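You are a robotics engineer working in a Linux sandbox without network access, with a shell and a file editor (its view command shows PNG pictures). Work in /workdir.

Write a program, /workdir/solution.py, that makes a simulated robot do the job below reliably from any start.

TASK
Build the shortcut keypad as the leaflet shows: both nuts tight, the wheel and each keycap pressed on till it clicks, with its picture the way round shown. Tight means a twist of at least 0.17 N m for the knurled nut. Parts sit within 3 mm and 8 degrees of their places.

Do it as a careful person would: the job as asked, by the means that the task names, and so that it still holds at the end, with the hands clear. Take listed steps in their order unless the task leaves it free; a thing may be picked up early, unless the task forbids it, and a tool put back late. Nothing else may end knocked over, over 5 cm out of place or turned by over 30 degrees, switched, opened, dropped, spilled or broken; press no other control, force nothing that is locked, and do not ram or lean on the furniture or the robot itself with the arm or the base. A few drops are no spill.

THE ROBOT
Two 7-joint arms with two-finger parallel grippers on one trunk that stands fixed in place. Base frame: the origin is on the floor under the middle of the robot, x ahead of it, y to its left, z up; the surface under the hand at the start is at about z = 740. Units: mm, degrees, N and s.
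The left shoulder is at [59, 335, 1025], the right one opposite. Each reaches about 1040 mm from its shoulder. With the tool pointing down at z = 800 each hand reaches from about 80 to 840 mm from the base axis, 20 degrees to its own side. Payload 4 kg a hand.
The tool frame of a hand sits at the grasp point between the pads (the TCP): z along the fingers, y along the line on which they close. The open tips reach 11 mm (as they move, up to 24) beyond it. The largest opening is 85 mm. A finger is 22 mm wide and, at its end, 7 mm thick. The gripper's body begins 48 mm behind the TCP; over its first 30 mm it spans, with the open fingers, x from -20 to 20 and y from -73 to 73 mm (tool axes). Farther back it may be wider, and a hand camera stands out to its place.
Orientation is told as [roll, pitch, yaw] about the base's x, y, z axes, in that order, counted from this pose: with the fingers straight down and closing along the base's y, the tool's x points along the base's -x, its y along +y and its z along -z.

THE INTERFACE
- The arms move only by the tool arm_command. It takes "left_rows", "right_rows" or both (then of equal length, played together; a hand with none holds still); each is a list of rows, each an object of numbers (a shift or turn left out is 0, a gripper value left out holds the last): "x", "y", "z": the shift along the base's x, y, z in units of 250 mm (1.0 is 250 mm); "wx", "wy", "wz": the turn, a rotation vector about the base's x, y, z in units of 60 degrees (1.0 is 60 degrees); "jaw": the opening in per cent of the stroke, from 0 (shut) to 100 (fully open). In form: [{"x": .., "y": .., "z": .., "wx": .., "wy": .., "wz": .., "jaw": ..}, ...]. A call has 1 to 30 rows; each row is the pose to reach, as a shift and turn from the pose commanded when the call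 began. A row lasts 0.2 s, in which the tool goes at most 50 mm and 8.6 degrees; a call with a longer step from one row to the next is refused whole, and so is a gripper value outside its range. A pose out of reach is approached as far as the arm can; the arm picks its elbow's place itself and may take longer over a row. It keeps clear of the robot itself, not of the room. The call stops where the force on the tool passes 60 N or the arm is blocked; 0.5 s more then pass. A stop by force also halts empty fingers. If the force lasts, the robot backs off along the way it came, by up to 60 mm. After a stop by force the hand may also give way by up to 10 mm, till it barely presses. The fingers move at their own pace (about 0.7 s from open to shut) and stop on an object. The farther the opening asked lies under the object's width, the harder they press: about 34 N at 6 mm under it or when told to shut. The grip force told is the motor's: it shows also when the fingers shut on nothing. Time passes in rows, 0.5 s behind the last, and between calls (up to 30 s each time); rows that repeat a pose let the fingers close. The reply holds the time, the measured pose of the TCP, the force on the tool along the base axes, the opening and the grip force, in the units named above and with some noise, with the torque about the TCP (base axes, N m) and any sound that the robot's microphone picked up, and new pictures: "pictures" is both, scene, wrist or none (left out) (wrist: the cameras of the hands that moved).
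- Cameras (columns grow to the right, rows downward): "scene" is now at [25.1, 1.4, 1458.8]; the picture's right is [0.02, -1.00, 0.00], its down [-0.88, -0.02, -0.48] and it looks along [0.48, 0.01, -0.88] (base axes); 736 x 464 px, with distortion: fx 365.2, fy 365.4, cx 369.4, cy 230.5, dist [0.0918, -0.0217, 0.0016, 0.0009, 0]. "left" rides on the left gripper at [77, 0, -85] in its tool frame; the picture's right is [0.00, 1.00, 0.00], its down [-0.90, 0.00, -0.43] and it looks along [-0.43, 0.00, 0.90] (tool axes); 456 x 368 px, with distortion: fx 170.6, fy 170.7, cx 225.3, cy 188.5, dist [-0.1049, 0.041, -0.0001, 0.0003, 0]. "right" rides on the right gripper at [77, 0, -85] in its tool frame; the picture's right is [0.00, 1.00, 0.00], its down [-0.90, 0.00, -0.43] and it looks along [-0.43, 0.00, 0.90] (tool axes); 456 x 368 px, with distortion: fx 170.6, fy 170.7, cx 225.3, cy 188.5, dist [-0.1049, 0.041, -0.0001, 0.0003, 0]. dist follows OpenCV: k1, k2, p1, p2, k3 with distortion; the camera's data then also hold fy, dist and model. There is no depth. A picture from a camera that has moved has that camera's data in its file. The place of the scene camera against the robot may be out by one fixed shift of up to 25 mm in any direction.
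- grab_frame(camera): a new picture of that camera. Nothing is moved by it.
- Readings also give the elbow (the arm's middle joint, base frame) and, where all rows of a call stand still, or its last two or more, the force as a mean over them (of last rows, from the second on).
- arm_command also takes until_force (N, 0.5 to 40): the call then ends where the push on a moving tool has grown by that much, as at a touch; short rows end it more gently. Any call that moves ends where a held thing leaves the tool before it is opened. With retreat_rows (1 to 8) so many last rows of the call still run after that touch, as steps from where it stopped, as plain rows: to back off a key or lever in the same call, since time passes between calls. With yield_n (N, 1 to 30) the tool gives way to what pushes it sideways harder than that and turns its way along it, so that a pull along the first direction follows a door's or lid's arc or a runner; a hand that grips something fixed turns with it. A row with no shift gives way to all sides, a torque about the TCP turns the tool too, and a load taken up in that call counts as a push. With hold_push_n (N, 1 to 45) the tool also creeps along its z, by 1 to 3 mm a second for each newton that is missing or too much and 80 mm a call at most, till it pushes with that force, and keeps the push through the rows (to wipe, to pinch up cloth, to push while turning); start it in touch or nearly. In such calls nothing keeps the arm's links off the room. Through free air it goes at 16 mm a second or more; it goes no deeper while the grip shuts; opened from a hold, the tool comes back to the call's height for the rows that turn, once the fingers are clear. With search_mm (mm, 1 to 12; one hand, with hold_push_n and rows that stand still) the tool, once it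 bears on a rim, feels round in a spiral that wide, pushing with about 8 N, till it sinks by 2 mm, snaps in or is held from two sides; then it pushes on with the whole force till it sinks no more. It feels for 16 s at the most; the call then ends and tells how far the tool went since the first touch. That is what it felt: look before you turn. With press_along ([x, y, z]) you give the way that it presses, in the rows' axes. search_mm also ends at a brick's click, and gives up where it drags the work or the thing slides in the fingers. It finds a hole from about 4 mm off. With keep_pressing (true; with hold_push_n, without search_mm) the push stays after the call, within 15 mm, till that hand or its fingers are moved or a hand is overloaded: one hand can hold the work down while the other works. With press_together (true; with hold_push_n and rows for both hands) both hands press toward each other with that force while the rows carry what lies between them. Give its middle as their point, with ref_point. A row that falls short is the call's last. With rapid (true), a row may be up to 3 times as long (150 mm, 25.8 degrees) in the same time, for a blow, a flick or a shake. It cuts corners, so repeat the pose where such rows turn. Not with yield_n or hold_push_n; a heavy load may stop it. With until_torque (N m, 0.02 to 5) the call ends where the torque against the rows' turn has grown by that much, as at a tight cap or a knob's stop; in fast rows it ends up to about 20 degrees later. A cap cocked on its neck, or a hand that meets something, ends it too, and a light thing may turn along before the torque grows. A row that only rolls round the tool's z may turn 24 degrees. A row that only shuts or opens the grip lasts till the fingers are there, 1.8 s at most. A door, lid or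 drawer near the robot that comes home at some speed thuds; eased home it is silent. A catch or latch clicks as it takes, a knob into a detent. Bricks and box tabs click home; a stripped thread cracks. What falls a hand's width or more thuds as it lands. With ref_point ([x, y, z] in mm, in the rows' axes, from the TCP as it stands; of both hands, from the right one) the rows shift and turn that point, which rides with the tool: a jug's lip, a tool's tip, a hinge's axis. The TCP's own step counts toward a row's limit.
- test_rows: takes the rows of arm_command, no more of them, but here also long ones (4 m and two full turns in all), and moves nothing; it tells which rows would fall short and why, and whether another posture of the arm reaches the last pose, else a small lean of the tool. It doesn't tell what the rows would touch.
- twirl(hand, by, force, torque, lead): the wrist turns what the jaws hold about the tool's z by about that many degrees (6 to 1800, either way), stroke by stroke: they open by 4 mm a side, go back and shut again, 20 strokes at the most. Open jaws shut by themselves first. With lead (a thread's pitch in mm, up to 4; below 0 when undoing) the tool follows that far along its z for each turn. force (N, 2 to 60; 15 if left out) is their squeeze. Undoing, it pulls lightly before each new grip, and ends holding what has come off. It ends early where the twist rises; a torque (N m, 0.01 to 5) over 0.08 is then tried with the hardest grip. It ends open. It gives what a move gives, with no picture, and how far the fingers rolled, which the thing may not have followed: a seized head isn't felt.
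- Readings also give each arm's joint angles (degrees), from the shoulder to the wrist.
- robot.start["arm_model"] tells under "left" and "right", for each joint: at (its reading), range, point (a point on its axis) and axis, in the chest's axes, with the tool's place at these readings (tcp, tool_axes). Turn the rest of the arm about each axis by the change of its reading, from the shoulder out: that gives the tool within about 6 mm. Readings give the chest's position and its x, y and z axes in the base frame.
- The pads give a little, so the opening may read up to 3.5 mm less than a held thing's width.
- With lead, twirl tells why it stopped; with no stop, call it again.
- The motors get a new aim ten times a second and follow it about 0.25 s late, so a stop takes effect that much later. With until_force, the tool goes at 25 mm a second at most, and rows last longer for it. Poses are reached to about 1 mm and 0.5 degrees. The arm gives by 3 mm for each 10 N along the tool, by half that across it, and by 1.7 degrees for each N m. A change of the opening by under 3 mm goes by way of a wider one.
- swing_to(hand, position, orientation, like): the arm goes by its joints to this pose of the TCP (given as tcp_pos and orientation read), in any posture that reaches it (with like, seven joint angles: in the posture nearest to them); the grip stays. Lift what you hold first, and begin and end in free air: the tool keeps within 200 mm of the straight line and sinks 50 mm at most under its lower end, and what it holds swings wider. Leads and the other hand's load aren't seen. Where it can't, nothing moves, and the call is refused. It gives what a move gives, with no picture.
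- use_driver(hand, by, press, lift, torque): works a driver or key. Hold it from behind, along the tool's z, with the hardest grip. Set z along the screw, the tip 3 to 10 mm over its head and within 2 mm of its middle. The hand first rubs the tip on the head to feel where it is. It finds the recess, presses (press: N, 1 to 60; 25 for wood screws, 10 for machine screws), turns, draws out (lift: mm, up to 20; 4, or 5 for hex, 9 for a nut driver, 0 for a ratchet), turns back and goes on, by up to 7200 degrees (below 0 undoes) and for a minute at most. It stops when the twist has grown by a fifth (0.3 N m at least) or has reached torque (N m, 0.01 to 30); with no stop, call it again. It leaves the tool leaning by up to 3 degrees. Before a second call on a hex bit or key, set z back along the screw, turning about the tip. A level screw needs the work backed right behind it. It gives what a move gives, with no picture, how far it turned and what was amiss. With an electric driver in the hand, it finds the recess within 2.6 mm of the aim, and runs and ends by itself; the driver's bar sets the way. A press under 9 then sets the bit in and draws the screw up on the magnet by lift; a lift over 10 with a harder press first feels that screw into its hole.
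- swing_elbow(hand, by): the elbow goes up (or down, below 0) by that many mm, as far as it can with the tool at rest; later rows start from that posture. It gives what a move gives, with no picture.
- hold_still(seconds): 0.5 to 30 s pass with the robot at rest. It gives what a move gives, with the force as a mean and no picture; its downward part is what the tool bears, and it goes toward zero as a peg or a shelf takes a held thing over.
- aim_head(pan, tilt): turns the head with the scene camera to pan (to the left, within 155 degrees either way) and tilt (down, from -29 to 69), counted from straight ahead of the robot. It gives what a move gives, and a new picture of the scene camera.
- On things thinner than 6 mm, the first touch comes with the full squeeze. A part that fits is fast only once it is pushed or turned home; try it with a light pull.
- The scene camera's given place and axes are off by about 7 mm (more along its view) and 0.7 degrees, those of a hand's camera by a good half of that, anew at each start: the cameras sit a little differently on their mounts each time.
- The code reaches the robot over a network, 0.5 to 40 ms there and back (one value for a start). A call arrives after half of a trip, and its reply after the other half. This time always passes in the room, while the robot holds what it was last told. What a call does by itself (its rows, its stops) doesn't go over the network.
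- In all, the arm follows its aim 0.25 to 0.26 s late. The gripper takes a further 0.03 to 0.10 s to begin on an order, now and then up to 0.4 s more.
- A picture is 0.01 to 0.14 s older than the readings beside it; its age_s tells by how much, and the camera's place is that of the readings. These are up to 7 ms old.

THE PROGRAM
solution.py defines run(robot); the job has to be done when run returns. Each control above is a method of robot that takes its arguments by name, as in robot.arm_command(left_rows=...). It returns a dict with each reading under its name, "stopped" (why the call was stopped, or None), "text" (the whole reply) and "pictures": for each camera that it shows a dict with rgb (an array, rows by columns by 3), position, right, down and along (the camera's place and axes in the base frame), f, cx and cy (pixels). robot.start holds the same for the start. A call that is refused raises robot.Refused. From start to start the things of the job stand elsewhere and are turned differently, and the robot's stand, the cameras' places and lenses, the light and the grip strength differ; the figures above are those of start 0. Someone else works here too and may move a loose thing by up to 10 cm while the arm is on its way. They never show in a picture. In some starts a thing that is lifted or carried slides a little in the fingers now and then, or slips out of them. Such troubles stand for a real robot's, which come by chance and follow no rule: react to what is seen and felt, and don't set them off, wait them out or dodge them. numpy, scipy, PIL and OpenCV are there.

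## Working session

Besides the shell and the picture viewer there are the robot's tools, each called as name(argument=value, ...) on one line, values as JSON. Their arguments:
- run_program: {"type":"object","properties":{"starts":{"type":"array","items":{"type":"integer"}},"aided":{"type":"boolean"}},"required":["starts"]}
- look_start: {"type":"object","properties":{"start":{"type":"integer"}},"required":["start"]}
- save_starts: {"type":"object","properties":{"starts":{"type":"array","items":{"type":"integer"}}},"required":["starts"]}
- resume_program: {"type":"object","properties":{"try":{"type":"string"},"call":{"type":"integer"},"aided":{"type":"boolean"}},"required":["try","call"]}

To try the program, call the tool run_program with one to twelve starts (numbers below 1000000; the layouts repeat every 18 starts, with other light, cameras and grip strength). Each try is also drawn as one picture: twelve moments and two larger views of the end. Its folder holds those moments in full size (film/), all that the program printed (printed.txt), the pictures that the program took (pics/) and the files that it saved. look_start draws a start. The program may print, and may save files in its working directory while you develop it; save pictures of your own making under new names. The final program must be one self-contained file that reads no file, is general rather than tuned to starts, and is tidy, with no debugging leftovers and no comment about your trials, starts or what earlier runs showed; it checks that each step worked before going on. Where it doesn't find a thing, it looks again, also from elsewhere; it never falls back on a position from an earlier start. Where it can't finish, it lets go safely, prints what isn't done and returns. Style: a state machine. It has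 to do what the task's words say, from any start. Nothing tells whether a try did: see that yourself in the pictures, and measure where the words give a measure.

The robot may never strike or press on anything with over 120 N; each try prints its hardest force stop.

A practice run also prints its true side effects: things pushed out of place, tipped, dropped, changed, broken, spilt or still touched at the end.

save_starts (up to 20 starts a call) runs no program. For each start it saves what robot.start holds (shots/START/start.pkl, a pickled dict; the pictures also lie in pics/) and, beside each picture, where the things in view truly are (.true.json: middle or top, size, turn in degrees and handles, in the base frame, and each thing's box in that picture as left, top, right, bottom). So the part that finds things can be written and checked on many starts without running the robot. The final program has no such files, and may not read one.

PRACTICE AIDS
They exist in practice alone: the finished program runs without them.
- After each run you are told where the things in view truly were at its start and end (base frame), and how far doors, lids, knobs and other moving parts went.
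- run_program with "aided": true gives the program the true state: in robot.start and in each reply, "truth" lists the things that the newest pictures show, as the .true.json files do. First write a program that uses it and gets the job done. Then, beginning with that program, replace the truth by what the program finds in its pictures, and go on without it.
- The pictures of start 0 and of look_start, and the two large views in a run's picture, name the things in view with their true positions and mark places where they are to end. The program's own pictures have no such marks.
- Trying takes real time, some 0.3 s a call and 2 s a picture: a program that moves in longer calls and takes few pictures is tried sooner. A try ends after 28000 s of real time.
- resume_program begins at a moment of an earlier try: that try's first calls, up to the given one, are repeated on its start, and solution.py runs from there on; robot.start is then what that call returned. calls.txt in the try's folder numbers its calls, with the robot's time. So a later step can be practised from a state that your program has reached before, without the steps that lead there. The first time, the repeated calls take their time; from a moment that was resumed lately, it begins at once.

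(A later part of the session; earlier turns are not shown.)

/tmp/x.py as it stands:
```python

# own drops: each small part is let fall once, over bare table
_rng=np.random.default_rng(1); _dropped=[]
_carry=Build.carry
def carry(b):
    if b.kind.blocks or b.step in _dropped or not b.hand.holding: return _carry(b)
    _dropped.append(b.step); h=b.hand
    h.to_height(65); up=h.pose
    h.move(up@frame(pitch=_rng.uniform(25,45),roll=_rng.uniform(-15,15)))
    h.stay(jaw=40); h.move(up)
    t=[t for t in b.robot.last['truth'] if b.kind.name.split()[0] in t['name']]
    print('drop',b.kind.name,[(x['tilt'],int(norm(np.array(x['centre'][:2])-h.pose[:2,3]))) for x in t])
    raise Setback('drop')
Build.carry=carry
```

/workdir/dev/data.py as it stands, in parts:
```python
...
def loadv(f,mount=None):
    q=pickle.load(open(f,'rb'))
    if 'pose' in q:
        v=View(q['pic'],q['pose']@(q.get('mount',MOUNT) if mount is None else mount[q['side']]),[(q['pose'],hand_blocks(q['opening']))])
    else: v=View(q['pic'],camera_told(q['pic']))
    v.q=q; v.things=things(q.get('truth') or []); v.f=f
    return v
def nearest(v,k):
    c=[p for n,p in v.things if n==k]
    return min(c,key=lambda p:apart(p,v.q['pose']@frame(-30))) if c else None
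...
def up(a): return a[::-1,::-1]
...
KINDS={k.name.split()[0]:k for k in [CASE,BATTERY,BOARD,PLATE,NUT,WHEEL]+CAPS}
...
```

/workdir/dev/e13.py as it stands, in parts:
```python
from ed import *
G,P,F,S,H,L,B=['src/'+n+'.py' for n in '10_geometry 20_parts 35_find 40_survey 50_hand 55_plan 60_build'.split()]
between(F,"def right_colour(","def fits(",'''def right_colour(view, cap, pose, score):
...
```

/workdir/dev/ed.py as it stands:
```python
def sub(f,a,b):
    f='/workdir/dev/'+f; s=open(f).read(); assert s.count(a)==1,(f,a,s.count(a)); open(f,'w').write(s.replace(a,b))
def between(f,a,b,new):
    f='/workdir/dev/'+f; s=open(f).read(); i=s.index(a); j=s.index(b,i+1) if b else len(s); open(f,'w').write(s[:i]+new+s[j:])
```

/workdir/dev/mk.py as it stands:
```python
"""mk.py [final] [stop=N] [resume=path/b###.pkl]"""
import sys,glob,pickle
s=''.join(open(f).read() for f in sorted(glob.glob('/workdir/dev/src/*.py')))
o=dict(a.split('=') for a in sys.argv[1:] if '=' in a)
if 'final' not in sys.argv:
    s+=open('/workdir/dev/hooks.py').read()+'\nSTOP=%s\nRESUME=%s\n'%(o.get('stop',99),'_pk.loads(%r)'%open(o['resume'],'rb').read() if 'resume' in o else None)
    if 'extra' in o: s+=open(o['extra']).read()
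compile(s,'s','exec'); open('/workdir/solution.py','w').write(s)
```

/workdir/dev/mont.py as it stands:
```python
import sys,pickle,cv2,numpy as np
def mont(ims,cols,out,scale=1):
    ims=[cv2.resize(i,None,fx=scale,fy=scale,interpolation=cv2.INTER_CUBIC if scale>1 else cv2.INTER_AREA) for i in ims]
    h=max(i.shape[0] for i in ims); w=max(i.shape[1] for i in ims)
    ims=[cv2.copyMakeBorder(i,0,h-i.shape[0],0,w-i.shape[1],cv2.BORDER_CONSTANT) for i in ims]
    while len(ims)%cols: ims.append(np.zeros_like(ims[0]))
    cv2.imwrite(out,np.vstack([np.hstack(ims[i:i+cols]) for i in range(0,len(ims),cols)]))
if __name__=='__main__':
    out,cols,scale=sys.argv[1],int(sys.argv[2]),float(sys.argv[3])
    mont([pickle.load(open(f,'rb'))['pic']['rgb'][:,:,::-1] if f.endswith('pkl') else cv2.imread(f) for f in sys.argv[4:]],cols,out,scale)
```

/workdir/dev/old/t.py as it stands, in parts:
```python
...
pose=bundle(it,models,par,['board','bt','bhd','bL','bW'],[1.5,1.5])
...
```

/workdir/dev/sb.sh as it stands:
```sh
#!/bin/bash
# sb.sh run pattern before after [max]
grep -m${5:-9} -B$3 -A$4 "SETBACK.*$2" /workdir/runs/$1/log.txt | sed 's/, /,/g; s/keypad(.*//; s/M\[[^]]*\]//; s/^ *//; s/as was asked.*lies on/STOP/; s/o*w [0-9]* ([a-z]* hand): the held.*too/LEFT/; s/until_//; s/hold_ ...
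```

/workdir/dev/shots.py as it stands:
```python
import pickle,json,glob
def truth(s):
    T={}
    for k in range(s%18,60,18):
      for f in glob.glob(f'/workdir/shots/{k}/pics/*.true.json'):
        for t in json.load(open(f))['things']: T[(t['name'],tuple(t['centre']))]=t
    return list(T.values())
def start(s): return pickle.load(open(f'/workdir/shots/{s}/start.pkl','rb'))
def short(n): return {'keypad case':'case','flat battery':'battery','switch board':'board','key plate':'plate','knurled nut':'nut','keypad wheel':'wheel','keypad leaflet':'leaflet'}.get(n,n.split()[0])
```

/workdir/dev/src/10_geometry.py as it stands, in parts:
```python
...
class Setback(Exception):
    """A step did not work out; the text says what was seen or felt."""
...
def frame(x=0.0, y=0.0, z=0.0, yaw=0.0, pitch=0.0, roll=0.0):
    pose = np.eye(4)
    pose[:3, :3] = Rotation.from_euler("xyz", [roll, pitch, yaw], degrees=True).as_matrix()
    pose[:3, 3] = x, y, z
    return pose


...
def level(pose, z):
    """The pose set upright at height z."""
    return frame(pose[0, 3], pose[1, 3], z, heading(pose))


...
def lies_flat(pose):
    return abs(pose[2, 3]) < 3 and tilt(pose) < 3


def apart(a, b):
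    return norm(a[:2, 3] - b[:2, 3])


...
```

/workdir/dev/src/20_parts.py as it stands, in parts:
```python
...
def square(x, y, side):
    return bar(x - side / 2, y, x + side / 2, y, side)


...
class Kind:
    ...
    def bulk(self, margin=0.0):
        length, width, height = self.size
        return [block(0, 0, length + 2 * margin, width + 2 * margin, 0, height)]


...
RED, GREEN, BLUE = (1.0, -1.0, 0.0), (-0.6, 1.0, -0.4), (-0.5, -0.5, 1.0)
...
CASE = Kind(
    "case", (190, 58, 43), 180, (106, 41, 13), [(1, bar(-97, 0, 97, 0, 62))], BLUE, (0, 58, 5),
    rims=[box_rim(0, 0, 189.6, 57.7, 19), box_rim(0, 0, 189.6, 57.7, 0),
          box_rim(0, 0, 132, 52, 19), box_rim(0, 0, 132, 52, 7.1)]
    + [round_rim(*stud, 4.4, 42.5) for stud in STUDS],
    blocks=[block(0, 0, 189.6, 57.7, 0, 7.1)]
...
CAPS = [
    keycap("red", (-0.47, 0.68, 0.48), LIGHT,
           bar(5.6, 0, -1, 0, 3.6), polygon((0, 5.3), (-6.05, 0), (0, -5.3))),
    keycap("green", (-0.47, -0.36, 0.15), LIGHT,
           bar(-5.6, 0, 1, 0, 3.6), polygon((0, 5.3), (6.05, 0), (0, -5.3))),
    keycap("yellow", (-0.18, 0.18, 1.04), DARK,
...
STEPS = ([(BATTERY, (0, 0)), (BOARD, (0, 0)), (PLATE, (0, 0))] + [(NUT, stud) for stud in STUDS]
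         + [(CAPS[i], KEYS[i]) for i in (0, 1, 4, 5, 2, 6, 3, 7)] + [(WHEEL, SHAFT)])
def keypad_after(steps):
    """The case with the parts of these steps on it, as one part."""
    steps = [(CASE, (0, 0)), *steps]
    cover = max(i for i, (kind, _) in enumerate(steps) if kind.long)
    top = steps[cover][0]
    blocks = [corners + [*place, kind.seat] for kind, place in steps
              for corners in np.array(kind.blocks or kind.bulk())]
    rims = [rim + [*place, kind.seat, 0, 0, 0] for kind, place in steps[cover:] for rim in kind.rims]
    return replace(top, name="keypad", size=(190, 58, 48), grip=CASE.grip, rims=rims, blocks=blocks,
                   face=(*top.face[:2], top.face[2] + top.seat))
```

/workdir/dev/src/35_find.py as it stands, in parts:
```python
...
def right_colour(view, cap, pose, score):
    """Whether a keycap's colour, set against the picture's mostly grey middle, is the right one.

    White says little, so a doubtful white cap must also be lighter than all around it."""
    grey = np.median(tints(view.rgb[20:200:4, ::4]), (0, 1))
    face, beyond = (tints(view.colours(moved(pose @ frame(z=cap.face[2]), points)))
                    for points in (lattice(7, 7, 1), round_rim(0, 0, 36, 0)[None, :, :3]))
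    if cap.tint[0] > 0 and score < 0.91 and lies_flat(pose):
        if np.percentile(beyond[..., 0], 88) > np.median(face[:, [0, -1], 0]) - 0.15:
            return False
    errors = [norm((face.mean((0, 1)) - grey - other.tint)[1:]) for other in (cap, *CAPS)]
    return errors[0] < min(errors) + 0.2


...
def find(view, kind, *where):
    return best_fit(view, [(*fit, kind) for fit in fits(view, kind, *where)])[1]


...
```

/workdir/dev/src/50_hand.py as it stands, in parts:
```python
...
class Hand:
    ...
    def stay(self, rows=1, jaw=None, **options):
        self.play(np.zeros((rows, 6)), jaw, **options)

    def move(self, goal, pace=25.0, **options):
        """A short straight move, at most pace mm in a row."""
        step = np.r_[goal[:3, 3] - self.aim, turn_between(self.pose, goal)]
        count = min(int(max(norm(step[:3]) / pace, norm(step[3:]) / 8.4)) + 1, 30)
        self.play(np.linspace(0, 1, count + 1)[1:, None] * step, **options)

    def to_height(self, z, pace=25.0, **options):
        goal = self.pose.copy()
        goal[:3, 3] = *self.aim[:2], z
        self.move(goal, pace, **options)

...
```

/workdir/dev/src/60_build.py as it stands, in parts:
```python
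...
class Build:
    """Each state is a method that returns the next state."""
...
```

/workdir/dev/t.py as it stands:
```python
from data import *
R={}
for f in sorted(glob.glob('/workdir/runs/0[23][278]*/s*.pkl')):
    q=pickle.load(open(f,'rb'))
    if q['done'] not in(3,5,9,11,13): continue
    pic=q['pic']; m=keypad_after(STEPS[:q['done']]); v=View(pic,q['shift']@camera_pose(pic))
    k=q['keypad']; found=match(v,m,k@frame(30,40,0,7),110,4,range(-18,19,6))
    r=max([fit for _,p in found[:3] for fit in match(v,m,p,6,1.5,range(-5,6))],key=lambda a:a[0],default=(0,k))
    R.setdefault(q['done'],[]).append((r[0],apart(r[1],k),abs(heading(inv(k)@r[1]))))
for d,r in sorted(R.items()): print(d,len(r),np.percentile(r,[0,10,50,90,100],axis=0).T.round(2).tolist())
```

```bash
cd /workdir/dev; cat > e14.py <<'E'
from ed import *
G,P,F,S,H,L,B=['src/'+n+'.py' for n in '10_geometry 20_parts 35_find 40_survey 50_hand 55_plan 60_build'.split()]
sub(F,"score < 0.91 and lies_flat(pose)","score < 0.91 and pose[2, 3] < 20")
sub(P,'''    return replace(top, name="keypad", size=(190, 58, 48), grip=CASE.grip, rims=rims, blocks=blocks,
                   face=''','''    caps = [(2 * kind.tint[0] + 0.3, square(*place, 22)) for kind, place in steps if kind in CAPS]
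    return replace(top, name="keypad", size=(190, 58, 48), grip=CASE.grip, rims=rims, blocks=blocks,
                   pattern=top.pattern + caps, face=''')
E
python3 e14.py; python3 t.py; cat > t2.py <<'E'
from data import *
R={}
for f in sorted(glob.glob('/workdir/runs/0[23][278]*/v*_carry.pkl')):
    v=loadv(f); q=v.q
    if q['done'] not in(3,7,9,11,13): continue
    m=keypad_after(STEPS[:q['done']]); kind=KINDS[q['kind'].split()[0]]
    v.screens.append((q['pose']@q['held'],kind.blocks or kind.bulk(1)))
    k=level(nearest(v,'plate'),0); p=find(v,m,k@frame(4,12,0,4),110,24)
    R.setdefault(q['done'],[]).append(-1 if p is None else round(apart(p,k)))
for d,r in sorted(R.items()): print(d,r)
E
python3 t2.py
```

```text
3 39 [[0.86, 0.87, 0.9, 0.91, 0.92], [0.18, 0.18, 2.85, 6.88, 9.76], [0.0, 0.0, 0.0, 1.0, 1.0]]
5 23 [[0.82, 0.84, 0.85, 0.87, 0.88], [0.18, 0.18, 1.18, 5.28, 6.65], [0.0, 0.0, 0.0, 1.0, 1.0]]
9 13 [[0.7, 0.7, 0.73, 0.74, 0.74], [0.18, 0.18, 1.35, 2.56, 5.66], [0.0, 0.0, 0.0, 1.0, 1.0]]
11 17 [[0.65, 0.66, 0.69, 0.7, 0.72], [0.18, 0.18, 1.41, 9.55, 11.05], [0.0, 0.0, 0.0, 6.0, 6.0]]
13 11 [[0.58, 0.59, 0.64, 0.65, 0.66], [0.18, 0.18, 1.35, 3.17, 3.89], [0.0, 0.0, 0.0, 1.0, 1.0]]
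3 [0, 0, 1, 0, 0, 1, 1, 1, 0, 0, 0, 0, 0]
7 [0, 0, 0, 0, 0, 0, 1, 1, 0, 0, 0]
9 [0, 0, 1, -1, 0, 1, 0, 1, 1, 0]
11 [1, -1, 0, -1, 1, 0, 0, -1, 0, -1, 0, 1, -1]
13 [1, 0, -1, -1, -1, 1, -1, 0, -1, -1]
```

```bash
cd /workdir/dev; cat > e15.py <<'E'
from ed import *
G,P,F,S,H,L,B=['src/'+n+'.py' for n in '10_geometry 20_parts 35_find 40_survey 50_hand 55_plan 60_build'.split()]
between(P,"    caps = [(2 * kind.tint[0]",None,'''    keypad = replace(top, name="keypad", size=(190, 58, 48), grip=CASE.grip, rims=rims, blocks=blocks,
                     face=(*top.face[:2], top.face[2] + top.seat))
    caps = [(kind.tint, square(*place, 20)) for kind, place in steps if kind in CAPS]
    if len(caps) > 3:       # they hide so much of the plate that their colours are the better mark
        return replace(keypad, contrast=RED, face=(75, 37, 44),
                       pattern=[(3 * tint[1], shape) for tint, shape in caps])
    return replace(keypad, pattern=top.pattern + [(2 * tint[0] + 0.3, shape) for tint, shape in caps])
''')
E
python3 e15.py; sed -i 's/not in(3,5,9,11,13)/not in(8,9,10,11,13)/' t.py;  sed -i 's/not in(3,7,9,11,13)/not in(8,9,10,11,13)/' t2.py; python3 t.py & python3 t2.py; wait
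```

```text
8 18 [[0.74, 0.75, 0.76, 0.77, 0.77], [0.18, 0.18, 0.77, 1.95, 5.66], [0.0, 0.0, 0.0, 0.0, 1.0]]
9 13 [[0.78, 0.8, 0.82, 0.83, 0.83], [1.85, 2.61, 3.97, 79.82, 122.71], [0.0, 0.0, 2.0, 15.0, 23.0]]
10 12 [[0.78, 0.8, 0.83, 0.84, 0.84], [2.88, 3.17, 3.97, 8.34, 122.71], [0.0, 0.0, 0.5, 2.0, 18.0]]
11 17 [[0.76, 0.83, 0.85, 0.87, 0.87], [1.48, 2.79, 5.58, 5.73, 8.65], [0.0, 0.6, 1.0, 6.0, 6.0]]
13 11 [[0.8, 0.84, 0.87, 0.88, 0.89], [3.57, 3.97, 5.03, 5.65, 8.65], [0.0, 0.0, 1.0, 2.0, 2.0]]
8 [0, 0, 1, 0, 1, 0, 0, 0, 1, 0]
9 [0, 0, 1, 1, 0, 1, 0, 1, 1, 0]
10 [0, 0, 0, 2, 0, 0, -1, 0, 0, 0]
11 [1, 0, 0, 0, 1, 0, 0, 1, 0, 0, 0, 1, 0]
13 [1, 0, 1, 0, 0, 1, 1, 0, 1, 1]
```

```bash
cd /workdir/dev; sed -i 's/if len(caps) > 3: /if len(caps) > 5: /; s/face=(75, 37, 44)/face=(75, 37, 41)/' src/20_parts.py; sed -i 's/not in(8,9,10,11,13)/not in(10,11,12,13)/' t.py t2.py; python3 t.py & python3 t2.py; wait
cat > x3.py <<'E'

# own drops: chosen parts are let fall once, over bare table
_rng=np.random.default_rng(SEED); _dropped=[]
_carry=Build.carry
def carry(b):
    if b.kind.name.split()[0] not in WHICH or b.step in _dropped or not b.hand.holding: return _carry(b)
    _dropped.append(b.step); h=b.hand
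    h.to_height(50); up=h.pose
    h.move(up@frame(pitch=_rng.uniform(44,55),roll=_rng.uniform(-8,8)))
    h.stay(jaw=40); h.move(frame(z=20)@up)
    t=[t for t in b.robot.last['truth'] if b.kind.name.split()[0] in t['name']]
    print('drop',b.kind.name,[(x['tilt'],int(norm(np.array(x['centre'][:2])-h.pose[:2,3]))) for x in t])
    raise Setback('drop')
Build.carry=carry
E
sed 's/SEED/1/; s/WHICH/("nut","black","wheel","purple")/' x3.py > /tmp/x.py; python3 mk.py extra=/tmp/x.py
```

```text
10 12 [[0.67, 0.68, 0.71, 0.72, 0.72], [0.18, 0.18, 0.18, 2.7, 5.66], [0.0, 0.0, 0.0, 0.0, 1.0]]
11 17 [[0.76, 0.83, 0.85, 0.87, 0.88], [1.18, 1.4, 2.89, 6.65, 6.72], [0.0, 0.0, 1.0, 6.0, 6.0]]
12 11 [[0.8, 0.83, 0.87, 0.88, 0.89], [1.18, 1.48, 2.88, 4.36, 6.72], [0.0, 0.0, 1.0, 1.0, 2.0]]
13 11 [[0.8, 0.84, 0.87, 0.88, 0.89], [1.48, 1.63, 2.88, 4.84, 7.35], [0.0, 0.0, 0.0, 1.0, 2.0]]
10 [-1, 0, 0, 1, 0, 0, 0, 0, 0, 0]
11 [1, 0, 0, 0, 1, 0, 0, 1, 0, 0, 0, 1, 0]
12 [1, 0, 0, 0, 1, 0, 0, 1, 1, 0]
13 [1, 0, 1, 0, 0, 1, 1, 0, 1, 1]
```

run_program(starts=[22,23,36], aided=true)

```text
start 22: the program ran to its end; ended at 1220 s after 715 calls; force stops 0; side effects: none; picture: runs/033_start22/film.png
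truly, at the start (base frame, mm): keypad case middle [508.0, -63.0, 761.0], turned 153.0 degrees; flat battery middle [338.0, -31.0, 746.0], turned 50.0 degrees; switch board middle [289.0, 129.0, 751.0], turned 89.0 degrees; key plate middle [459.0, 164.0, 744.0], turned -84.0 degrees; knurled nut middle [263.0, 283.0, 748.0], turned 54.0 degrees; knurled nut middle [359.0, 167.0, 748.0], turned 55.0 degrees; red keycap middle [506.0, -273.0, 746.0], turned 99.0 degrees; green keycap middle [444.0, -220.0, 746.0], turned -142.0 degrees; yellow keycap middle [381.0, 58.0, 746.0], turned 81.0 degrees; blue keycap middle [318.0, -265.0, 746.0], turned 115.0 degrees; white keycap middle [581.0, -240.0, 746.0], turned 82.0 degrees; black keycap middle [510.0, -370.0, 746.0], turned 120.0 degrees; orange keycap middle [558.0, 36.0, 746.0], turned -139.0 degrees; purple keycap middle [543.0, -411.0, 746.0], turned -51.0 degrees; keypad wheel middle [366.0, -135.0, 748.0], turned 85.0 degrees; keypad leaflet middle [758.0, -76.0, 873.0], turned -89.0 degrees
truly, at the end (base frame, mm): keypad case middle [508.0, -63.0, 761.0], turned 151.0 degrees; switch board middle [508.0, -63.0, 770.0], turned 151.0 degrees; key plate middle [508.0, -63.0, 765.0], turned 151.0 degrees; knurled nut middle [580.0, -103.0, 777.0], turned 26.0 degrees; knurled nut middle [435.0, -23.0, 777.0], turned -108.0 degrees; red keycap middle [543.0, -102.0, 779.0], turned 151.0 degrees; green keycap middle [523.0, -91.0, 779.0], turned 151.0 degrees; yellow keycap middle [503.0, -80.0, 779.0], turned 151.0 degrees; blue keycap middle [483.0, -69.0, 779.0], turned 151.0 degrees; white keycap middle [560.0, -72.0, 779.0], turned 151.0 degrees; black keycap middle [540.0, -61.0, 779.0], turned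 151.0 degrees; orange keycap middle [520.0, -50.0, 779.0], turned 151.0 degrees; purple keycap middle [499.0, -39.0, 779.0], turned 151.0 degrees; keypad wheel middle [465.0, -40.0, 779.0], turned 95.0 degrees; lid middle [650.0, 570.0, 908.0], turned -95.0 degrees; putty eraser middle [398.0, -610.0, 749.0], turned -98.0 degrees
drop nut [(0, 25), (0, 172)]
setback: drop
drop nut [(0, 348), (0, 27)]
setback: drop
drop black keycap [(0, 92)]
setback: drop
drop purple keycap [(0, 33)]
setback: drop
drop wheel [(90, 92)]
setback: drop
the keypad is built

start 23: the program ran to its end; ended at 1410 s after 804 calls; force stops 0; side effects: none; picture: runs/033_start23/film.png
truly, at the start (base frame, mm): keypad case middle [534.0, -7.0, 761.0], turned 95.0 degrees; flat battery middle [371.0, 92.0, 746.0], turned -134.0 degrees; switch board middle [429.0, 254.0, 751.0], turned -166.0 degrees; key plate middle [627.0, 251.0, 744.0], turned 68.0 degrees; knurled nut middle [340.0, 163.0, 748.0], turned 120.0 degrees; knurled nut middle [523.0, 142.0, 748.0], turned 131.0 degrees; red keycap middle [550.0, -221.0, 746.0], turned -173.0 degrees; green keycap middle [663.0, -402.0, 746.0], turned 79.0 degrees; yellow keycap middle [687.0, -54.0, 746.0], turned -125.0 degrees; blue keycap middle [518.0, -266.0, 746.0], turned -8.0 degrees; white keycap middle [447.0, 6.0, 746.0], turned 153.0 degrees; black keycap middle [591.0, -211.0, 746.0], turned 106.0 degrees; orange keycap middle [634.0, -13.0, 746.0], turned -69.0 degrees; purple keycap middle [467.0, -81.0, 746.0], turned -121.0 degrees; keypad wheel middle [541.0, -164.0, 748.0], turned 86.0 degrees; keypad leaflet middle [827.0, 31.0, 873.0], turned -87.0 degrees
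truly, at the end (base frame, mm): keypad case middle [535.0, -7.0, 761.0], turned 95.0 degrees; switch board middle [535.0, -7.0, 770.0], turned -85.0 degrees; key plate middle [535.0, -7.0, 765.0], turned -85.0 degrees; knurled nut middle [528.0, 76.0, 777.0], turned 51.0 degrees; knurled nut middle [542.0, -90.0, 777.0], turned 33.0 degrees; red keycap middle [548.0, 44.0, 779.0], turned -85.0 degrees; green keycap middle [550.0, 21.0, 779.0], turned -85.0 degrees; yellow keycap middle [552.0, -2.0, 779.0], turned -86.0 degrees; blue keycap middle [554.0, -25.0, 779.0], turned -85.0 degrees; white keycap middle [514.0, 41.0, 779.0], turned -85.0 degrees; black keycap middle [516.0, 18.0, 779.0], turned -85.0 degrees; orange keycap middle [518.0, -5.0, 779.0], turned -85.0 degrees; purple keycap middle [520.0, -28.0, 779.0], turned -85.0 degrees; keypad wheel middle [539.0, -56.0, 779.0], turned 95.0 degrees; putty eraser middle [498.0, -610.0, 749.0], turned -98.0 degrees; pastels middle [598.0, -600.0, 750.0], turned -84.0 degrees
setback: the part slipped out of the fingers
setback: the part slipped out of the fingers
drop nut [(0, 25), (0, 183)]
setback: drop
drop nut [(0, 66), (90, 45)]
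setback: drop
setback: the part slipped out of the fingers
drop black keycap [(180, 4)]
setback: drop
drop purple keycap [(0, 43)]
setback: drop
drop wheel [(0, 32)]
setback: drop
the keypad is built

start 36: the program ran to its end; ended at 1964 s after 1099 calls; force stops 0; side effects: none; picture: runs/033_start36/film.png
truly, at the start (base frame, mm): keypad case middle [500.0, -83.0, 761.0], turned -4.0 degrees; flat battery middle [496.0, 166.0, 746.0], turned 110.0 degrees; switch board middle [566.0, 137.0, 751.0], turned -89.0 degrees; key plate middle [669.0, 203.0, 744.0], turned 92.0 degrees; knurled nut middle [474.0, 60.0, 748.0], turned -157.0 degrees; knurled nut middle [508.0, -169.0, 748.0], turned -50.0 degrees; red keycap middle [606.0, -236.0, 746.0], turned 51.0 degrees; green keycap middle [359.0, -98.0, 746.0], turned -152.0 degrees; yellow keycap middle [351.0, -209.0, 746.0], turned -79.0 degrees; blue keycap middle [651.0, 5.0, 746.0], turned -149.0 degrees; white keycap middle [423.0, 63.0, 746.0], turned 81.0 degrees; black keycap middle [543.0, -9.0, 746.0], turned -55.0 degrees; orange keycap middle [432.0, -239.0, 746.0], turned 169.0 degrees; purple keycap middle [396.0, -298.0, 746.0], turned -163.0 degrees; keypad wheel middle [369.0, 81.0, 748.0], turned 106.0 degrees; keypad leaflet middle [841.0, -25.0, 873.0], turned -89.0 degrees
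truly, at the end (base frame, mm): keypad case middle [500.0, -85.0, 761.0], turned -5.0 degrees; switch board middle [500.0, -85.0, 770.0], turned 175.0 degrees; key plate middle [500.0, -85.0, 765.0], turned 175.0 degrees; knurled nut middle [583.0, -92.0, 777.0], turned 1.0 degrees; knurled nut middle [418.0, -78.0, 777.0], turned 60.0 degrees; red keycap middle [548.0, -106.0, 779.0], turned 175.0 degrees; green keycap middle [525.0, -104.0, 779.0], turned 175.0 degrees; yellow keycap middle [502.0, -102.0, 779.0], turned 175.0 degrees; blue keycap middle [480.0, -100.0, 779.0], turned 175.0 degrees; white keycap middle [551.0, -72.0, 779.0], turned 175.0 degrees; black keycap middle [528.0, -70.0, 779.0], turned 175.0 degrees; orange keycap middle [505.0, -68.0, 779.0], turned 176.0 degrees; purple keycap middle [482.0, -66.0, 779.0], turned 174.0 degrees; keypad wheel middle [451.0, -81.0, 779.0], turned -107.0 degrees; putty eraser middle [498.0, -610.0, 749.0], turned -98.0 degrees; pastels middle [598.0, -600.0, 750.0], turned -84.0 degrees
setback: the battery does not go in
setback: the battery does not go in
setback: the battery does not go in
setback: the battery does not go in
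setback: the battery does not go in
setback: the battery does not go in
setback: the battery does not go in
drop nut [(0, 25), (0, 230)]
setback: drop
drop nut [(0, 108), (0, 24)]
setback: drop
drop black keycap [(180, 8)]
setback: drop
drop purple keycap [(180, 40)]
setback: drop
drop wheel [(0, 45)]
setback: drop
the keypad is built
```

```bash
cd /workdir/dev; ls; wc -l src/*; ./sb.sh 033_start36 "does not go" 12 1 2
```

```text
collect.py
collect2.py
data.py
e1.py
e10.py
e11.py
e12.py
e13.py
e14.py
e15.py
e2.py
e3.py
e4.py
e5.py
e6.py
e7.py
e8.py
e9.py
ed.py
edge.py
exp.py
geo.py
hooks.py
icon.py
inhand.py
lg.sh
mk.py
mkexp.py
mont.py
mounts.pkl
old
par.pkl
par2.pkl
sb.sh
shots.py
src
src_024
src_028
t.py
t2.py
taim.py
tcal.py
tchk.py
tfalse.py
tfind.py
thaul.py
theld.py
tkey.py
tlay.py
tplan.py
tsurvey.py
ttilt.py
ttop.py
x1.py
x2.py
x3.py
  109 src/10_geometry.py
  215 src/20_parts.py
   36 src/30_view.py
  248 src/35_find.py
   88 src/40_survey.py
  160 src/50_hand.py
  207 src/55_plan.py
  456 src/60_build.py
 1519 total
#40 t81 l n5 -> 499.5 -71.3 81.3 y176.3 w21.8 F[-0.1,0.1,-0.4] | battery [ 0.5 0.3 -21.3] y176 tilt0 g22
#41 t83 l n7 -> 458.6 -7.5 56.1 y175.9 w21.8 F[1.0,0.1,-0.4] | battery [ 0.4 0.5 -21.1] y176 tilt0 g22
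#42 t84 l n1 -> 459.0 -8.9 80.9 y176.3 w21.8 F[-0.6,0.2,-0.6] | battery [ 0. -0.1 -21.9] y176 tilt0 g22
#43 t84 l n1 -> 459.1 -8.5 81.2 y176.5 w21.8 F[0.2,0.3,0.0] | battery [ -0.1 0.5 -21.2] y176 tilt0 g21
#45 t86 l n2 -> 504.2 -10.7 82.2 y176.0 w21.8 F[0.0,0.4,-0.4] | battery [ -0.2 -0.3 -21.2] y176 tilt0 g22
CARRY done=0 #45 t86 battery left turn=0 part(496.0 165.9 0.0 y109.8) 
#46 t87 l n3 -> 500.9 -71.9 80.5 y176.1 w21.8 F[1.5,-0.2,-0.8] | battery [ 1.1 -0.1 -21.5] y176 tilt1 g22
#47 t89 l n2 force=3 -> 500.5 -71.3 44.7 y176.6 w21.8 F[0.2,-0.1,-0.5] | battery [ 0.5 0.3 -21.7] y176 tilt0 g21
#48 t90 l n10 force=2 -> 500.4 -72.2 42.9 y176.5 w21.8 F[0.6,0.5,1.0] STOP | battery [ 0.6 0.2 -21.9] y176 tilt0 g22
#49 t97 l n30 hp=1.5 -> 500.0 -72.5 42.8 y176.6 w21.8 F[-1.1,1.0,0.2] | battery [ 0. 0.5 -21.8] y176 tilt0 g22
#50 t104 l n30 hp=1.5 -> 500.3 -72.2 42.8 y176.5 w21.8 F[0.7,0.7,1.3] | battery [ -0.3 0.2 -21.8] y176 tilt0 g22
INSERT done=0 #50 t104 battery left turn=0 part(496.0 165.9 0.0 y109.8) 
SETBACK the battery does not go in
RETRY done=0 #50 t104 battery left turn=0 part(496.0 165.9 0.0 y109.8) 
--
#78 t167 l n5 -> 499.8 -71.9 80.2 y176.5 w22.1 F[0.8,-0.1,0.0] | battery [ 0.2 -0.1 -21.2] y177 tilt1 g22
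#79 t169 l n7 -> 458.9 -8.6 55.5 y176.3 w22.1 F[0.5,0.9,-0.8] | battery [ 0.1 -0.4 -21.5] y177 tilt0 g22
#80 t170 l n1 -> 459.0 -8.8 79.2 y176.4 w22.1 F[0.2,-0.5,-0.8] | battery [ 0. -0.2 -21.2] y177 tilt0 g22
#81 t171 l n1 -> 459.0 -8.7 79.1 y176.4 w22.1 F[0.1,0.0,-0.4] | battery [ 0. -0.3 -21.1] y177 tilt0 g22
#83 t172 l n2 -> 503.5 -10.5 79.7 y176.6 w22.1 F[-0.7,0.2,-0.3] | battery [ 0.5 0.5 -21.7] y177 tilt0 g22
CARRY done=0 #83 t172 battery left turn=0 part(495.2 165.7 0.0 y109.8) 
#84 t174 l n3 -> 500.6 -71.8 79.8 y176.1 w22.1 F[0.2,0.9,-0.5] | battery [ 0.4 -0.2 -21.8] y176 tilt0 g21
#85 t176 l n2 force=3 -> 500.5 -71.5 43.2 y176.7 w22.1 F[0.7,0.4,-0.7] | battery [ 0.5 -0.5 -21.2] y177 tilt1 g22
#86 t177 l n9 force=2 -> 500.5 -71.7 43.1 y176.7 w22.1 F[-0.2,-0.3,0.4] STOP | battery [ 0.5 -0.3 -21.1] y177 tilt1 g22
#87 t183 l n30 hp=1.5 -> 498.8 -72.4 43.1 y176.6 w22.1 F[0.2,0.7,-0.1] | battery [ 0.2 0.4 -21.1] y177 tilt1 g22
#88 t190 l n30 hp=1.5 -> 499.8 -72.4 43.1 y176.6 w22.1 F[0.2,-0.6,0.0] | battery [ 0.2 -0.6 -21.1] y177 tilt1 g22
INSERT done=0 #88 t190 battery left turn=0 part(495.2 165.7 0.0 y109.8) 
SETBACK the battery does not go in
RETRY done=0 #88 t190 battery left turn=0 part(495.2 165.7 0.0 y109.8) 
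```

```bash
cd /workdir/dev; cat src/60_build.py
```

```text
# ---------------------------------------------------------------- the state machine

PATIENCE = 300      # states that one step may take; a setback counts for twenty
TIGHT = 0.2         # N m that a nut has to bear; it is then nipped up a little more


class Build:
    """Each state is a method that returns the next state."""

    def __init__(self, robot):
        self.robot = robot
        self.hands = [Hand(robot, "left"), Hand(robot, "right")]
        self.hand = self.hands[0]
        self.planner = Planner(self.hands)
        self.head_shift = np.eye(4)     # corrects the place told for the head camera
        self.landmark = None            # a part that a hand has just measured, for that correction
        self.fitted = []                # the steps that are finished
        self.step = STEPS[0]            # the one in hand
        self.patience = PATIENCE
        self.model = keypad_after([])   # the keypad as it looks now
        self.keypad = None              # and its pose
        self.kind = None                # the part being handled
        self.leads = []                 # places to look for it
        self.pose = None                # where it lies
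        self.home = None                # where it last lay flat on the table
        self.mishap = None              # where the hand was at this step's last setback
        self.failed = []                # the grasps of this step that did not take
        self.turn, self.lean = 0, 0     # the hand's yaw and pitch against the part
        self.held = None                # its pose in the hand
        self.yaw = 0                    # its yaw on the keypad
        self.misses = 0                 # how often it did not go in
        self.on_stud = False            # whether a nut may be on its stud
        self.rolled = 0.0               # how far a nut has been run down

    def run(self):
        state = self.survey
        while state and self.patience > 0:
            self.patience -= 1
            try:
                state = state()
            except (Setback, self.robot.Refused) as trouble:
                print(f"setback: {trouble}")
                self.patience -= 20
                state = self.recover
        self.finish()

    # ---- helpers

    def open_steps(self):
        return [step for step in STEPS if step not in self.fitted]

    def place(self):
        """The pose that the part is to have; None if it is only to be moved or righted."""
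        if self.kind is not self.step[0]:
            return None
        return self.keypad @ frame(*self.step[1], self.kind.seat)

    def travel(self, goal, jaw=None, hand=None):
        hand = hand or self.hand
        if hand.aim[2] < min(TRAVEL, goal[2, 3]) - 6:
            hand.to_height(min(TRAVEL, goal[2, 3]))
        if tilt(hand.pose) > 2:
            hand.move(level(hand.pose, hand.aim[2]))
        balls = loaded(self.kind) if hand.holding else hand_balls(max(hand.opening, jaw or 0))
        hand.follow(self.planner.route(hand, goal, balls), jaw)

    def haul(self, goal):
        stations = self.planner.haul(self.hand, self.kind, self.held, goal, self.keypad)
        self.hand.to_height(stations[0, 2], pace=8)
        self.hand.follow(stations)

    def park(self, but=None):
        for hand in self.hands:
            if hand is not but and norm(hand.aim - hand.rest[:3, 3]) > 20:
                self.travel(hand.rest, hand=hand)

    def look_for_part(self, around):
        """Looks where the part lies, and after a mishap also how; tells whether it is seen."""
        view = self.hand.look()
        kind = self.step[0] if self.kind.toppled else self.kind
        view.screens += self.planner.scene.leaflet
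        view.screens += [(level(grasp, 9), kind.bulk(9)) for grasp in self.failed
                         if sum(apart(grasp, other) < 15 for other in self.failed) > 3]
        if kind is not self.model:
            spare = 0 if kind.blocks else 6     # hides the small parts that are on the keypad
            view.screens.append((self.keypad @ frame(z=spare), self.model.blocks))
        if kind is not self.model and self.mishap is not None:
            seen, self.pose = find_fallen(view, kind, around)
            self.kind = seen or kind
        else:
            self.pose = None if kind.long else find(view, kind, around, 30)
            self.pose = find(view, kind, around, 110) if self.pose is None else self.pose
        return self.pose is not None

    def look_at_keypad(self, model):
        """Gives views of the keypad from one side after another, and measures it in each."""
        hand = self.hand
        spot = moved(self.keypad, [self.step[1][0] / 3, 0, TRAVEL])
        poses = [frame(*spot, heading(hand.pose) + turn) @ frame(ahead)
                 for ahead, turn in product((45, 0), (0, 45, -45, 90, -90, 180))]
        poses.sort(key=lambda pose: max(self.planner.strain(hand, pose, hand_balls(70)), 2))
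        for pose in poses[:3]:
            self.travel(pose, 70)
            view = hand.look()
            seen = find(view, model, self.keypad, 110, 24)
            if seen is not None:
                self.keypad = seen
                yield view

    def reach_down(self, grasp):
        """Brings the open fingers to both sides of a part, gently at the end."""
        hand = self.hand
        hand.move(grasp @ frame(z=50))
        for lift, pace in ((5, 25), (0, 1.5), (0, 1)):
            if not hand.stopped and hand.pose[2, 3] > grasp[2, 3] + 1.2:
                hand.move(grasp @ frame(z=lift), pace, until_force=3)
        if hand.pose[2, 3] > grasp[2, 3] + 3:
            raise Setback(f"the fingers met something on their way to the {self.kind.name}")

    def lower(self, pose, height, pace=25, force=3):
        """Lowers the held part over a pose until it bears; gives the height that it has reached."""
        hand = self.hand
        goal = level(pose, height) @ inv(self.held)
        if norm(goal[:2, 3] - hand.aim[:2]) > 1.5 or norm(turn_between(hand.pose, goal)) > 1.5:
            hand.move(frame(z=hand.aim[2] - goal[2, 3]) @ goal)
        hand.move(goal, pace, until_force=force)
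        return self.height()

    def height(self):
        return (self.hand.pose @ self.held)[2, 3]

    def let_go(self):
        hand = self.hand
        if hand.push > 4:
            hand.stay(int(hand.push / 4), hold_push_n=3)
        if hand.holding:
            hand.stay(jaw=hand.opening + SLACK)

    def set_down(self, pose):
        self.haul(pose @ inv(self.held))
        self.lower(pose, 8)
        self.lower(pose, -3, pace=1.5)
        self.let_go()

    # ---- states: finding

    def survey(self):
        """Looks over the table with the hands out of the way."""
        self.park()
        pan = (0, 12, -12)[(PATIENCE - self.patience) // 20 % 3]
        picture = self.robot.aim_head(pan=pan, tilt=55)["pictures"]["scene"]
        loose = dict.fromkeys(kind for kind, _ in self.open_steps() if kind.blocks)
        scene = Survey(View(picture, self.head_shift @ camera_pose(picture)),
                       {self.model: self.keypad, **loose})
        if self.landmark and self.landmark[0] in scene.parts:
            (kind, pose), self.landmark = self.landmark, None
            self.head_shift = frame(*(pose - scene.parts[kind])[:2, 3]) @ self.head_shift
            return self.survey
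        if self.planner.scene:
            scene.spots += [spot for spot in self.planner.scene.spots
                            if scene.value(scene.margin, spot[0][:3, 3]) < 9]
        self.planner = Planner(self.hands, scene)
        if self.model not in scene.parts:
            raise Setback("the case is not seen")
        seen = scene.parts[self.model]
        if self.keypad is None or not agree(self.keypad, seen, 15, 4):
            self.keypad = seen
        return self.choose

    def choose(self):
        """Takes up the next step, or first moves a keypad that the hands can hardly reach."""
        scene = self.planner.scene
        self.step = self.open_steps()[0]
        self.kind = self.step[0]
        if (self.planner.awkwardness(self.model, self.keypad) > DETOUR
                and next(self.planner.free_places(self.model), None) is not None):
            self.kind = self.model
        spots = sorted(scene.spots, key=lambda spot: norm(spot[1] - self.kind.tint)) if self.kind.tint else []
        sweep = [frame(*point) for point in scene.points[30::70, ::70][scene.table[30::70, ::70]]]
        sweep.sort(key=lambda spot: apart(spot, self.keypad))
        self.leads = [spot for spot, _ in spots[:3]] + sweep
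        if self.mishap is not None:
            self.leads.insert(0, self.mishap)
        self.pose = scene.parts.get(self.kind)
        return self.search if self.pose is None else self.aim

    def calibrate(self):
        """Learns how the hand's camera sits by looking at one long part from all sides."""
        hand, parts = self.hand, self.planner.scene.parts
        for kind in (kind for kind in (PLATE, self.model, BOARD) if kind in parts):
            tour, sightings = self.planner.tour(hand, parts[kind]), []
            for pose in tour if len(tour) > 2 else []:
                self.travel(pose, 85)
                view = hand.look()
                seen = find(view, kind, parts[kind], 50, 20, (*FLAT, "z"), (-7, 0, 7))
                sightings += [] if seen is None else [(view, seen)]
            if len(sightings) > 2:
                correction, pose, support = mount_correction(sightings, kind)
                if support > 0.45:
                    hand.mount, hand.calibrated = hand.mount @ correction, True
                    self.landmark = kind, pose
                    return self.survey
        raise Setback(f"the pictures of the {hand.side} hand do not agree")

    def search(self):
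        """Looks for the part from close by, at one likely place after another."""
        if not self.leads:
            raise Setback(f"the {self.kind.name} is not found")
        lead = self.leads.pop(0)
        viewpoint = self.planner.viewpoint(lead)
        if viewpoint is None:
            return self.search
        _, self.hand, pose = viewpoint
        self.park(but=self.hand)
        if not self.hand.calibrated:
            return self.calibrate
        self.travel(pose if self.mishap is None else frame(z=25) @ pose, 70)
        return self.aim if self.look_for_part(lead) else self.search

    def aim(self):
        """Hovers over the part until two looks agree on where it lies."""
        kind = self.kind
        grip = self.planner.grip(kind, self.pose, self.place(), self.failed)
        if grip is None:
            raise Setback(f"the {kind.name} is out of reach")
        _, self.hand, self.turn, self.lean = grip
        self.park(but=self.hand)
        if not self.hand.calibrated:
            return self.calibrate
        before, jaw = self.pose, kind.grip[1] + SLACK * (2 if kind.toppled else 1)
        self.travel(hover(kind, before, self.turn, self.lean), jaw)
        if not self.look_for_part(before):
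            self.failed.append(before @ hold(kind, self.turn, self.lean))
            return self.search
        return self.grasp if self.kind is kind and agree(before, self.pose, 3, 8) else self.aim

    # ---- states: handling

    def grasp(self):
        hand, kind = self.hand, self.kind
        above, grip = hand.pose, hold(kind, self.turn, self.lean)
        self.failed.append(self.pose @ grip)
        self.reach_down(self.pose @ grip)
        hand.stay(jaw=0)
        if not -4.5 < hand.opening - kind.grip[1] < 2:
            hand.stay(jaw=max(hand.opening, kind.grip[1]) + SLACK)
            raise Setback(f"the fingers did not close on the {kind.name}")
        self.failed.pop()
        # The fingers centre and square the part, but leave it where it is along them.
        self.held, self.misses = inv(grip), 0
        self.held[:3, 3] = moved(inv(hand.pose), self.pose[:3, 3]) * [1, 0, 1]
        if lies_flat(self.pose):
            self.home = self.pose
        if self.lean == STOOP:
            hand.to_height(above[2, 3], pace=8)
            hand.move(above)
        elif self.lean or not lies_flat(self.pose):
            hand.to_height(hand.aim[2] + LOW, pace=6)
            hand.move(level(hand.pose, hand.aim[2]))
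        return self.set_aside if self.lean or self.place() is None else self.carry

    def set_aside(self):
        """Puts the part where both hands can work on it; a toppled one is tipped onto its next face."""
        kind, planner = self.kind, self.planner
        held, balls, around = self.held, loaded(kind), planner.neighbours(kind, self.pose)
        if self.lean == TIP[0]:
            held = held @ frame(z=kind.size[2] / 2, pitch=TIP[0] - TIP[1]) @ frame(z=-kind.size[0] / 2)
        for place in planner.free_places(kind):
            for pose in (place, place @ frame(yaw=180)):
                goal = pose @ inv(held)
                if planner.strain(self.hand, goal, balls) < 0.5 and gap(goal, balls, around) > 5:
                    self.held, self.home = held, pose
                    self.set_down(pose)
                    if kind is self.model:
                        self.keypad = pose
                    else:
                        self.mishap = pose
                    return self.survey
        raise Setback(f"there is no room to set the {kind.name} aside")

    def carry(self):
        """Brings the part beside the keypad, and sees from there how the keypad lies now."""
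        hand, kind, planner = self.hand, self.kind, self.planner
        goal = planner.goal(hand, kind, self.turn, self.place())
        if goal is None:
            return self.set_aside
        self.yaw = goal[1]
        over = level(self.place() @ frame(yaw=self.yaw), HIGH) @ inv(self.held)
        approach = planner.approach(hand, kind, over, self.keypad)
        if approach is None:
            return self.set_aside
        _, lookout, brink = approach
        self.haul(lookout)
        hand.move(lookout)
        view = hand.look()
        view.screens.append((hand.pose @ self.held, kind.blocks or kind.bulk(1)))
        before, seen = self.keypad, find(view, self.model, self.keypad, 110, 24)
        if seen is None:
            raise Setback("the keypad is not where it was")
        self.keypad = level((before + seen) / 2, 0) if agree(before, seen, 1.5, 0.8) else seen
        if not agree(before, seen, 10, 8):
            return self.carry
        self.travel(brink)
        return self.insert

    def insert(self):
        """Feels the part into its frame, over its studs or onto its stem."""
        hand, kind = self.hand, self.kind
        place = self.place() @ frame(yaw=self.yaw)
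        self.on_stud = kind is NUT
        self.lower(place, kind.entry + 6)
        self.lower(place, kind.entry - 3, pace=1, force=2)
        for radius in (1.8, 2.6):
            if self.height() > kind.entry - 1.3:
                hand.stir(radius, 4 if kind is WHEEL else 1.5)
        if self.height() > kind.entry - 1.3:
            return self.retry
        return self.start_nut if kind is NUT else self.lay_down if kind.blocks else self.press

    def retry(self):
        """Tries once more after a new look; after that the part may have slid in the fingers."""
        self.misses, self.on_stud = self.misses + 1, False
        if self.misses > 1:
            raise Setback(f"the {self.kind.name} does not go in")
        return self.carry

    def lay_down(self):
        """Lets the battery, the board or the plate down onto its seat."""
        hand, kind = self.hand, self.kind
        hand.to_height(kind.seat - 2 - self.held[2, 3], pace=3, until_force=3)
        if self.height() > kind.seat + 1:
            hand.stir(1, 4)
        if self.height() > kind.seat + 1.3:
            return self.retry
        self.let_go()
        self.keypad = self.keypad @ frame(yaw=self.yaw)
        return self.check

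    def press(self):
        """Presses a keycap or the wheel on until it clicks."""
        hand = self.hand
        hand.clicked = False
        for force in (14, 16, 19, 22):
            if not hand.holding:
                hand.stay(jaw=0)
            hand.stay(8, hold_push_n=force)
            if hand.clicked:
                self.let_go()
            if hand.clicked:
                return self.check
        raise Setback(f"the {self.kind.name} does not click")

    def start_nut(self):
        """Pushes the nut down to where the thread begins."""
        self.hand.stay(8, hold_push_n=4)
        self.pose, self.rolled = self.hand.pose @ self.held, 0.0
        return self.run_down

    def rejoin(self):
        """After a setback, goes back to the stud to feel whether the nut is on it."""
        hand, self.on_stud = self.hand, False
        if next(self.look_at_keypad(self.model), None) is None:
            raise Setback("the keypad is not where it was")
        self.pose, self.rolled = self.place() @ frame(z=5), 0.0
        grip = self.planner.grip(NUT, self.pose, None, hands=[hand])
        if grip is None:
            raise Setback("the stud is out of reach")
        grasp = self.pose @ hold(NUT, grip[2])
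        self.travel(level(grasp, TRAVEL + 20), NUT.grip[1] + SLACK)
        self.reach_down(grasp)
        return self.run_down

    def regrip_nut(self):
        """Winds the wrist back and grips the nut anew; gives how far the wrist can then roll."""
        hand = self.hand
        self.let_go()
        axis = frame(*self.pose[:3, 3], hand.neutral(self.pose[:2, 3]))
        first, last = self.planner.stroke(hand, axis @ hold(NUT, 0))
        hand.roll(first - (hand.yaw - hand.neutral(hand.aim)), 23)
        hand.move(axis @ hold(NUT, first), pace=2)
        hand.stay(jaw=0)
        if not hand.holding:
            raise Setback("the nut is not between the fingers")
        self.on_stud = True
        return first - last

    def run_down(self):
        """One stroke on the nut. The hand pushes down, which keeps the case from turning along."""
        hand = self.hand
        stroke = self.regrip_nut()
        before = hand.pose[2, 3], hand.yaw
        hand.stay(2, hold_push_n=5)
        hand.roll(-stroke, 9, hold_push_n=5, until_torque=0.13)
        self.pose[2, 3] = max(self.pose[2, 3] + hand.pose[2, 3] - before[0], NUT.seat)
        self.rolled += before[1] - hand.yaw
        if self.rolled > 3600:
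            self.on_stud = False
            raise Setback("the nut turns without getting tight")
        return self.tighten if hand.stopped else self.run_down

    def tighten(self):
        hand = self.hand
        self.regrip_nut()
        hand.stay(3, hold_push_n=5)
        hand.roll(-24, 3, hold_push_n=5, until_torque=TIGHT + max(hand.twist, 0))
        if "torque" not in hand.stopped:
            self.patience -= 10
            return self.run_down
        hand.stay(3, hold_push_n=5)
        hand.roll(-9, 3, hold_push_n=5, until_torque=1.3 * TIGHT)
        self.let_go()
        return self.check

    # ---- states: checking and ending

    def check(self):
        """Sees whether the new part sits on its place, and the earlier keycaps still do."""
        steps = [step for step in STEPS if step in self.fitted or step is self.step]
        unseen = [step for step in steps if step is self.step or step[0] in CAPS]
        for view in self.look_at_keypad(keypad_after(steps)):
            unseen = [step for step in unseen if not in_place(view, self.keypad, *step)]
            if not unseen:
                break
        self.fitted = [step for step in steps if step not in unseen]
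        self.model = keypad_after(self.fitted)
        if unseen:
            raise Setback(f"the {unseen[0][0].name} is not seen on its place")
        self.patience, self.mishap, self.failed, self.on_stud = PATIENCE, None, [], False
        return self.survey if self.open_steps() else None

    def free_hand(self):
        """What the hand still carries goes back to where it lay; a nut stays on its stud."""
        self.hand.stay()
        if self.hand.holding and not self.on_stud:
            self.set_down(self.home)
        self.let_go()

    def recover(self):
        self.mishap = level(self.hand.pose, 0) @ frame(yaw=90)  # a toppled part is next tried crosswise
        self.free_hand()
        return self.rejoin if self.on_stud else self.survey

    def finish(self):
        try:
            self.free_hand()
            self.park()
        except (Setback, self.robot.Refused) as trouble:
            print(f"the hands could not be cleared: {trouble}")
        missing = [kind.name for kind, _ in self.open_steps()]
        print("not done: " + ", ".join(missing) if missing else "the keypad is built")


def run(robot):
    Build(robot).run()
```

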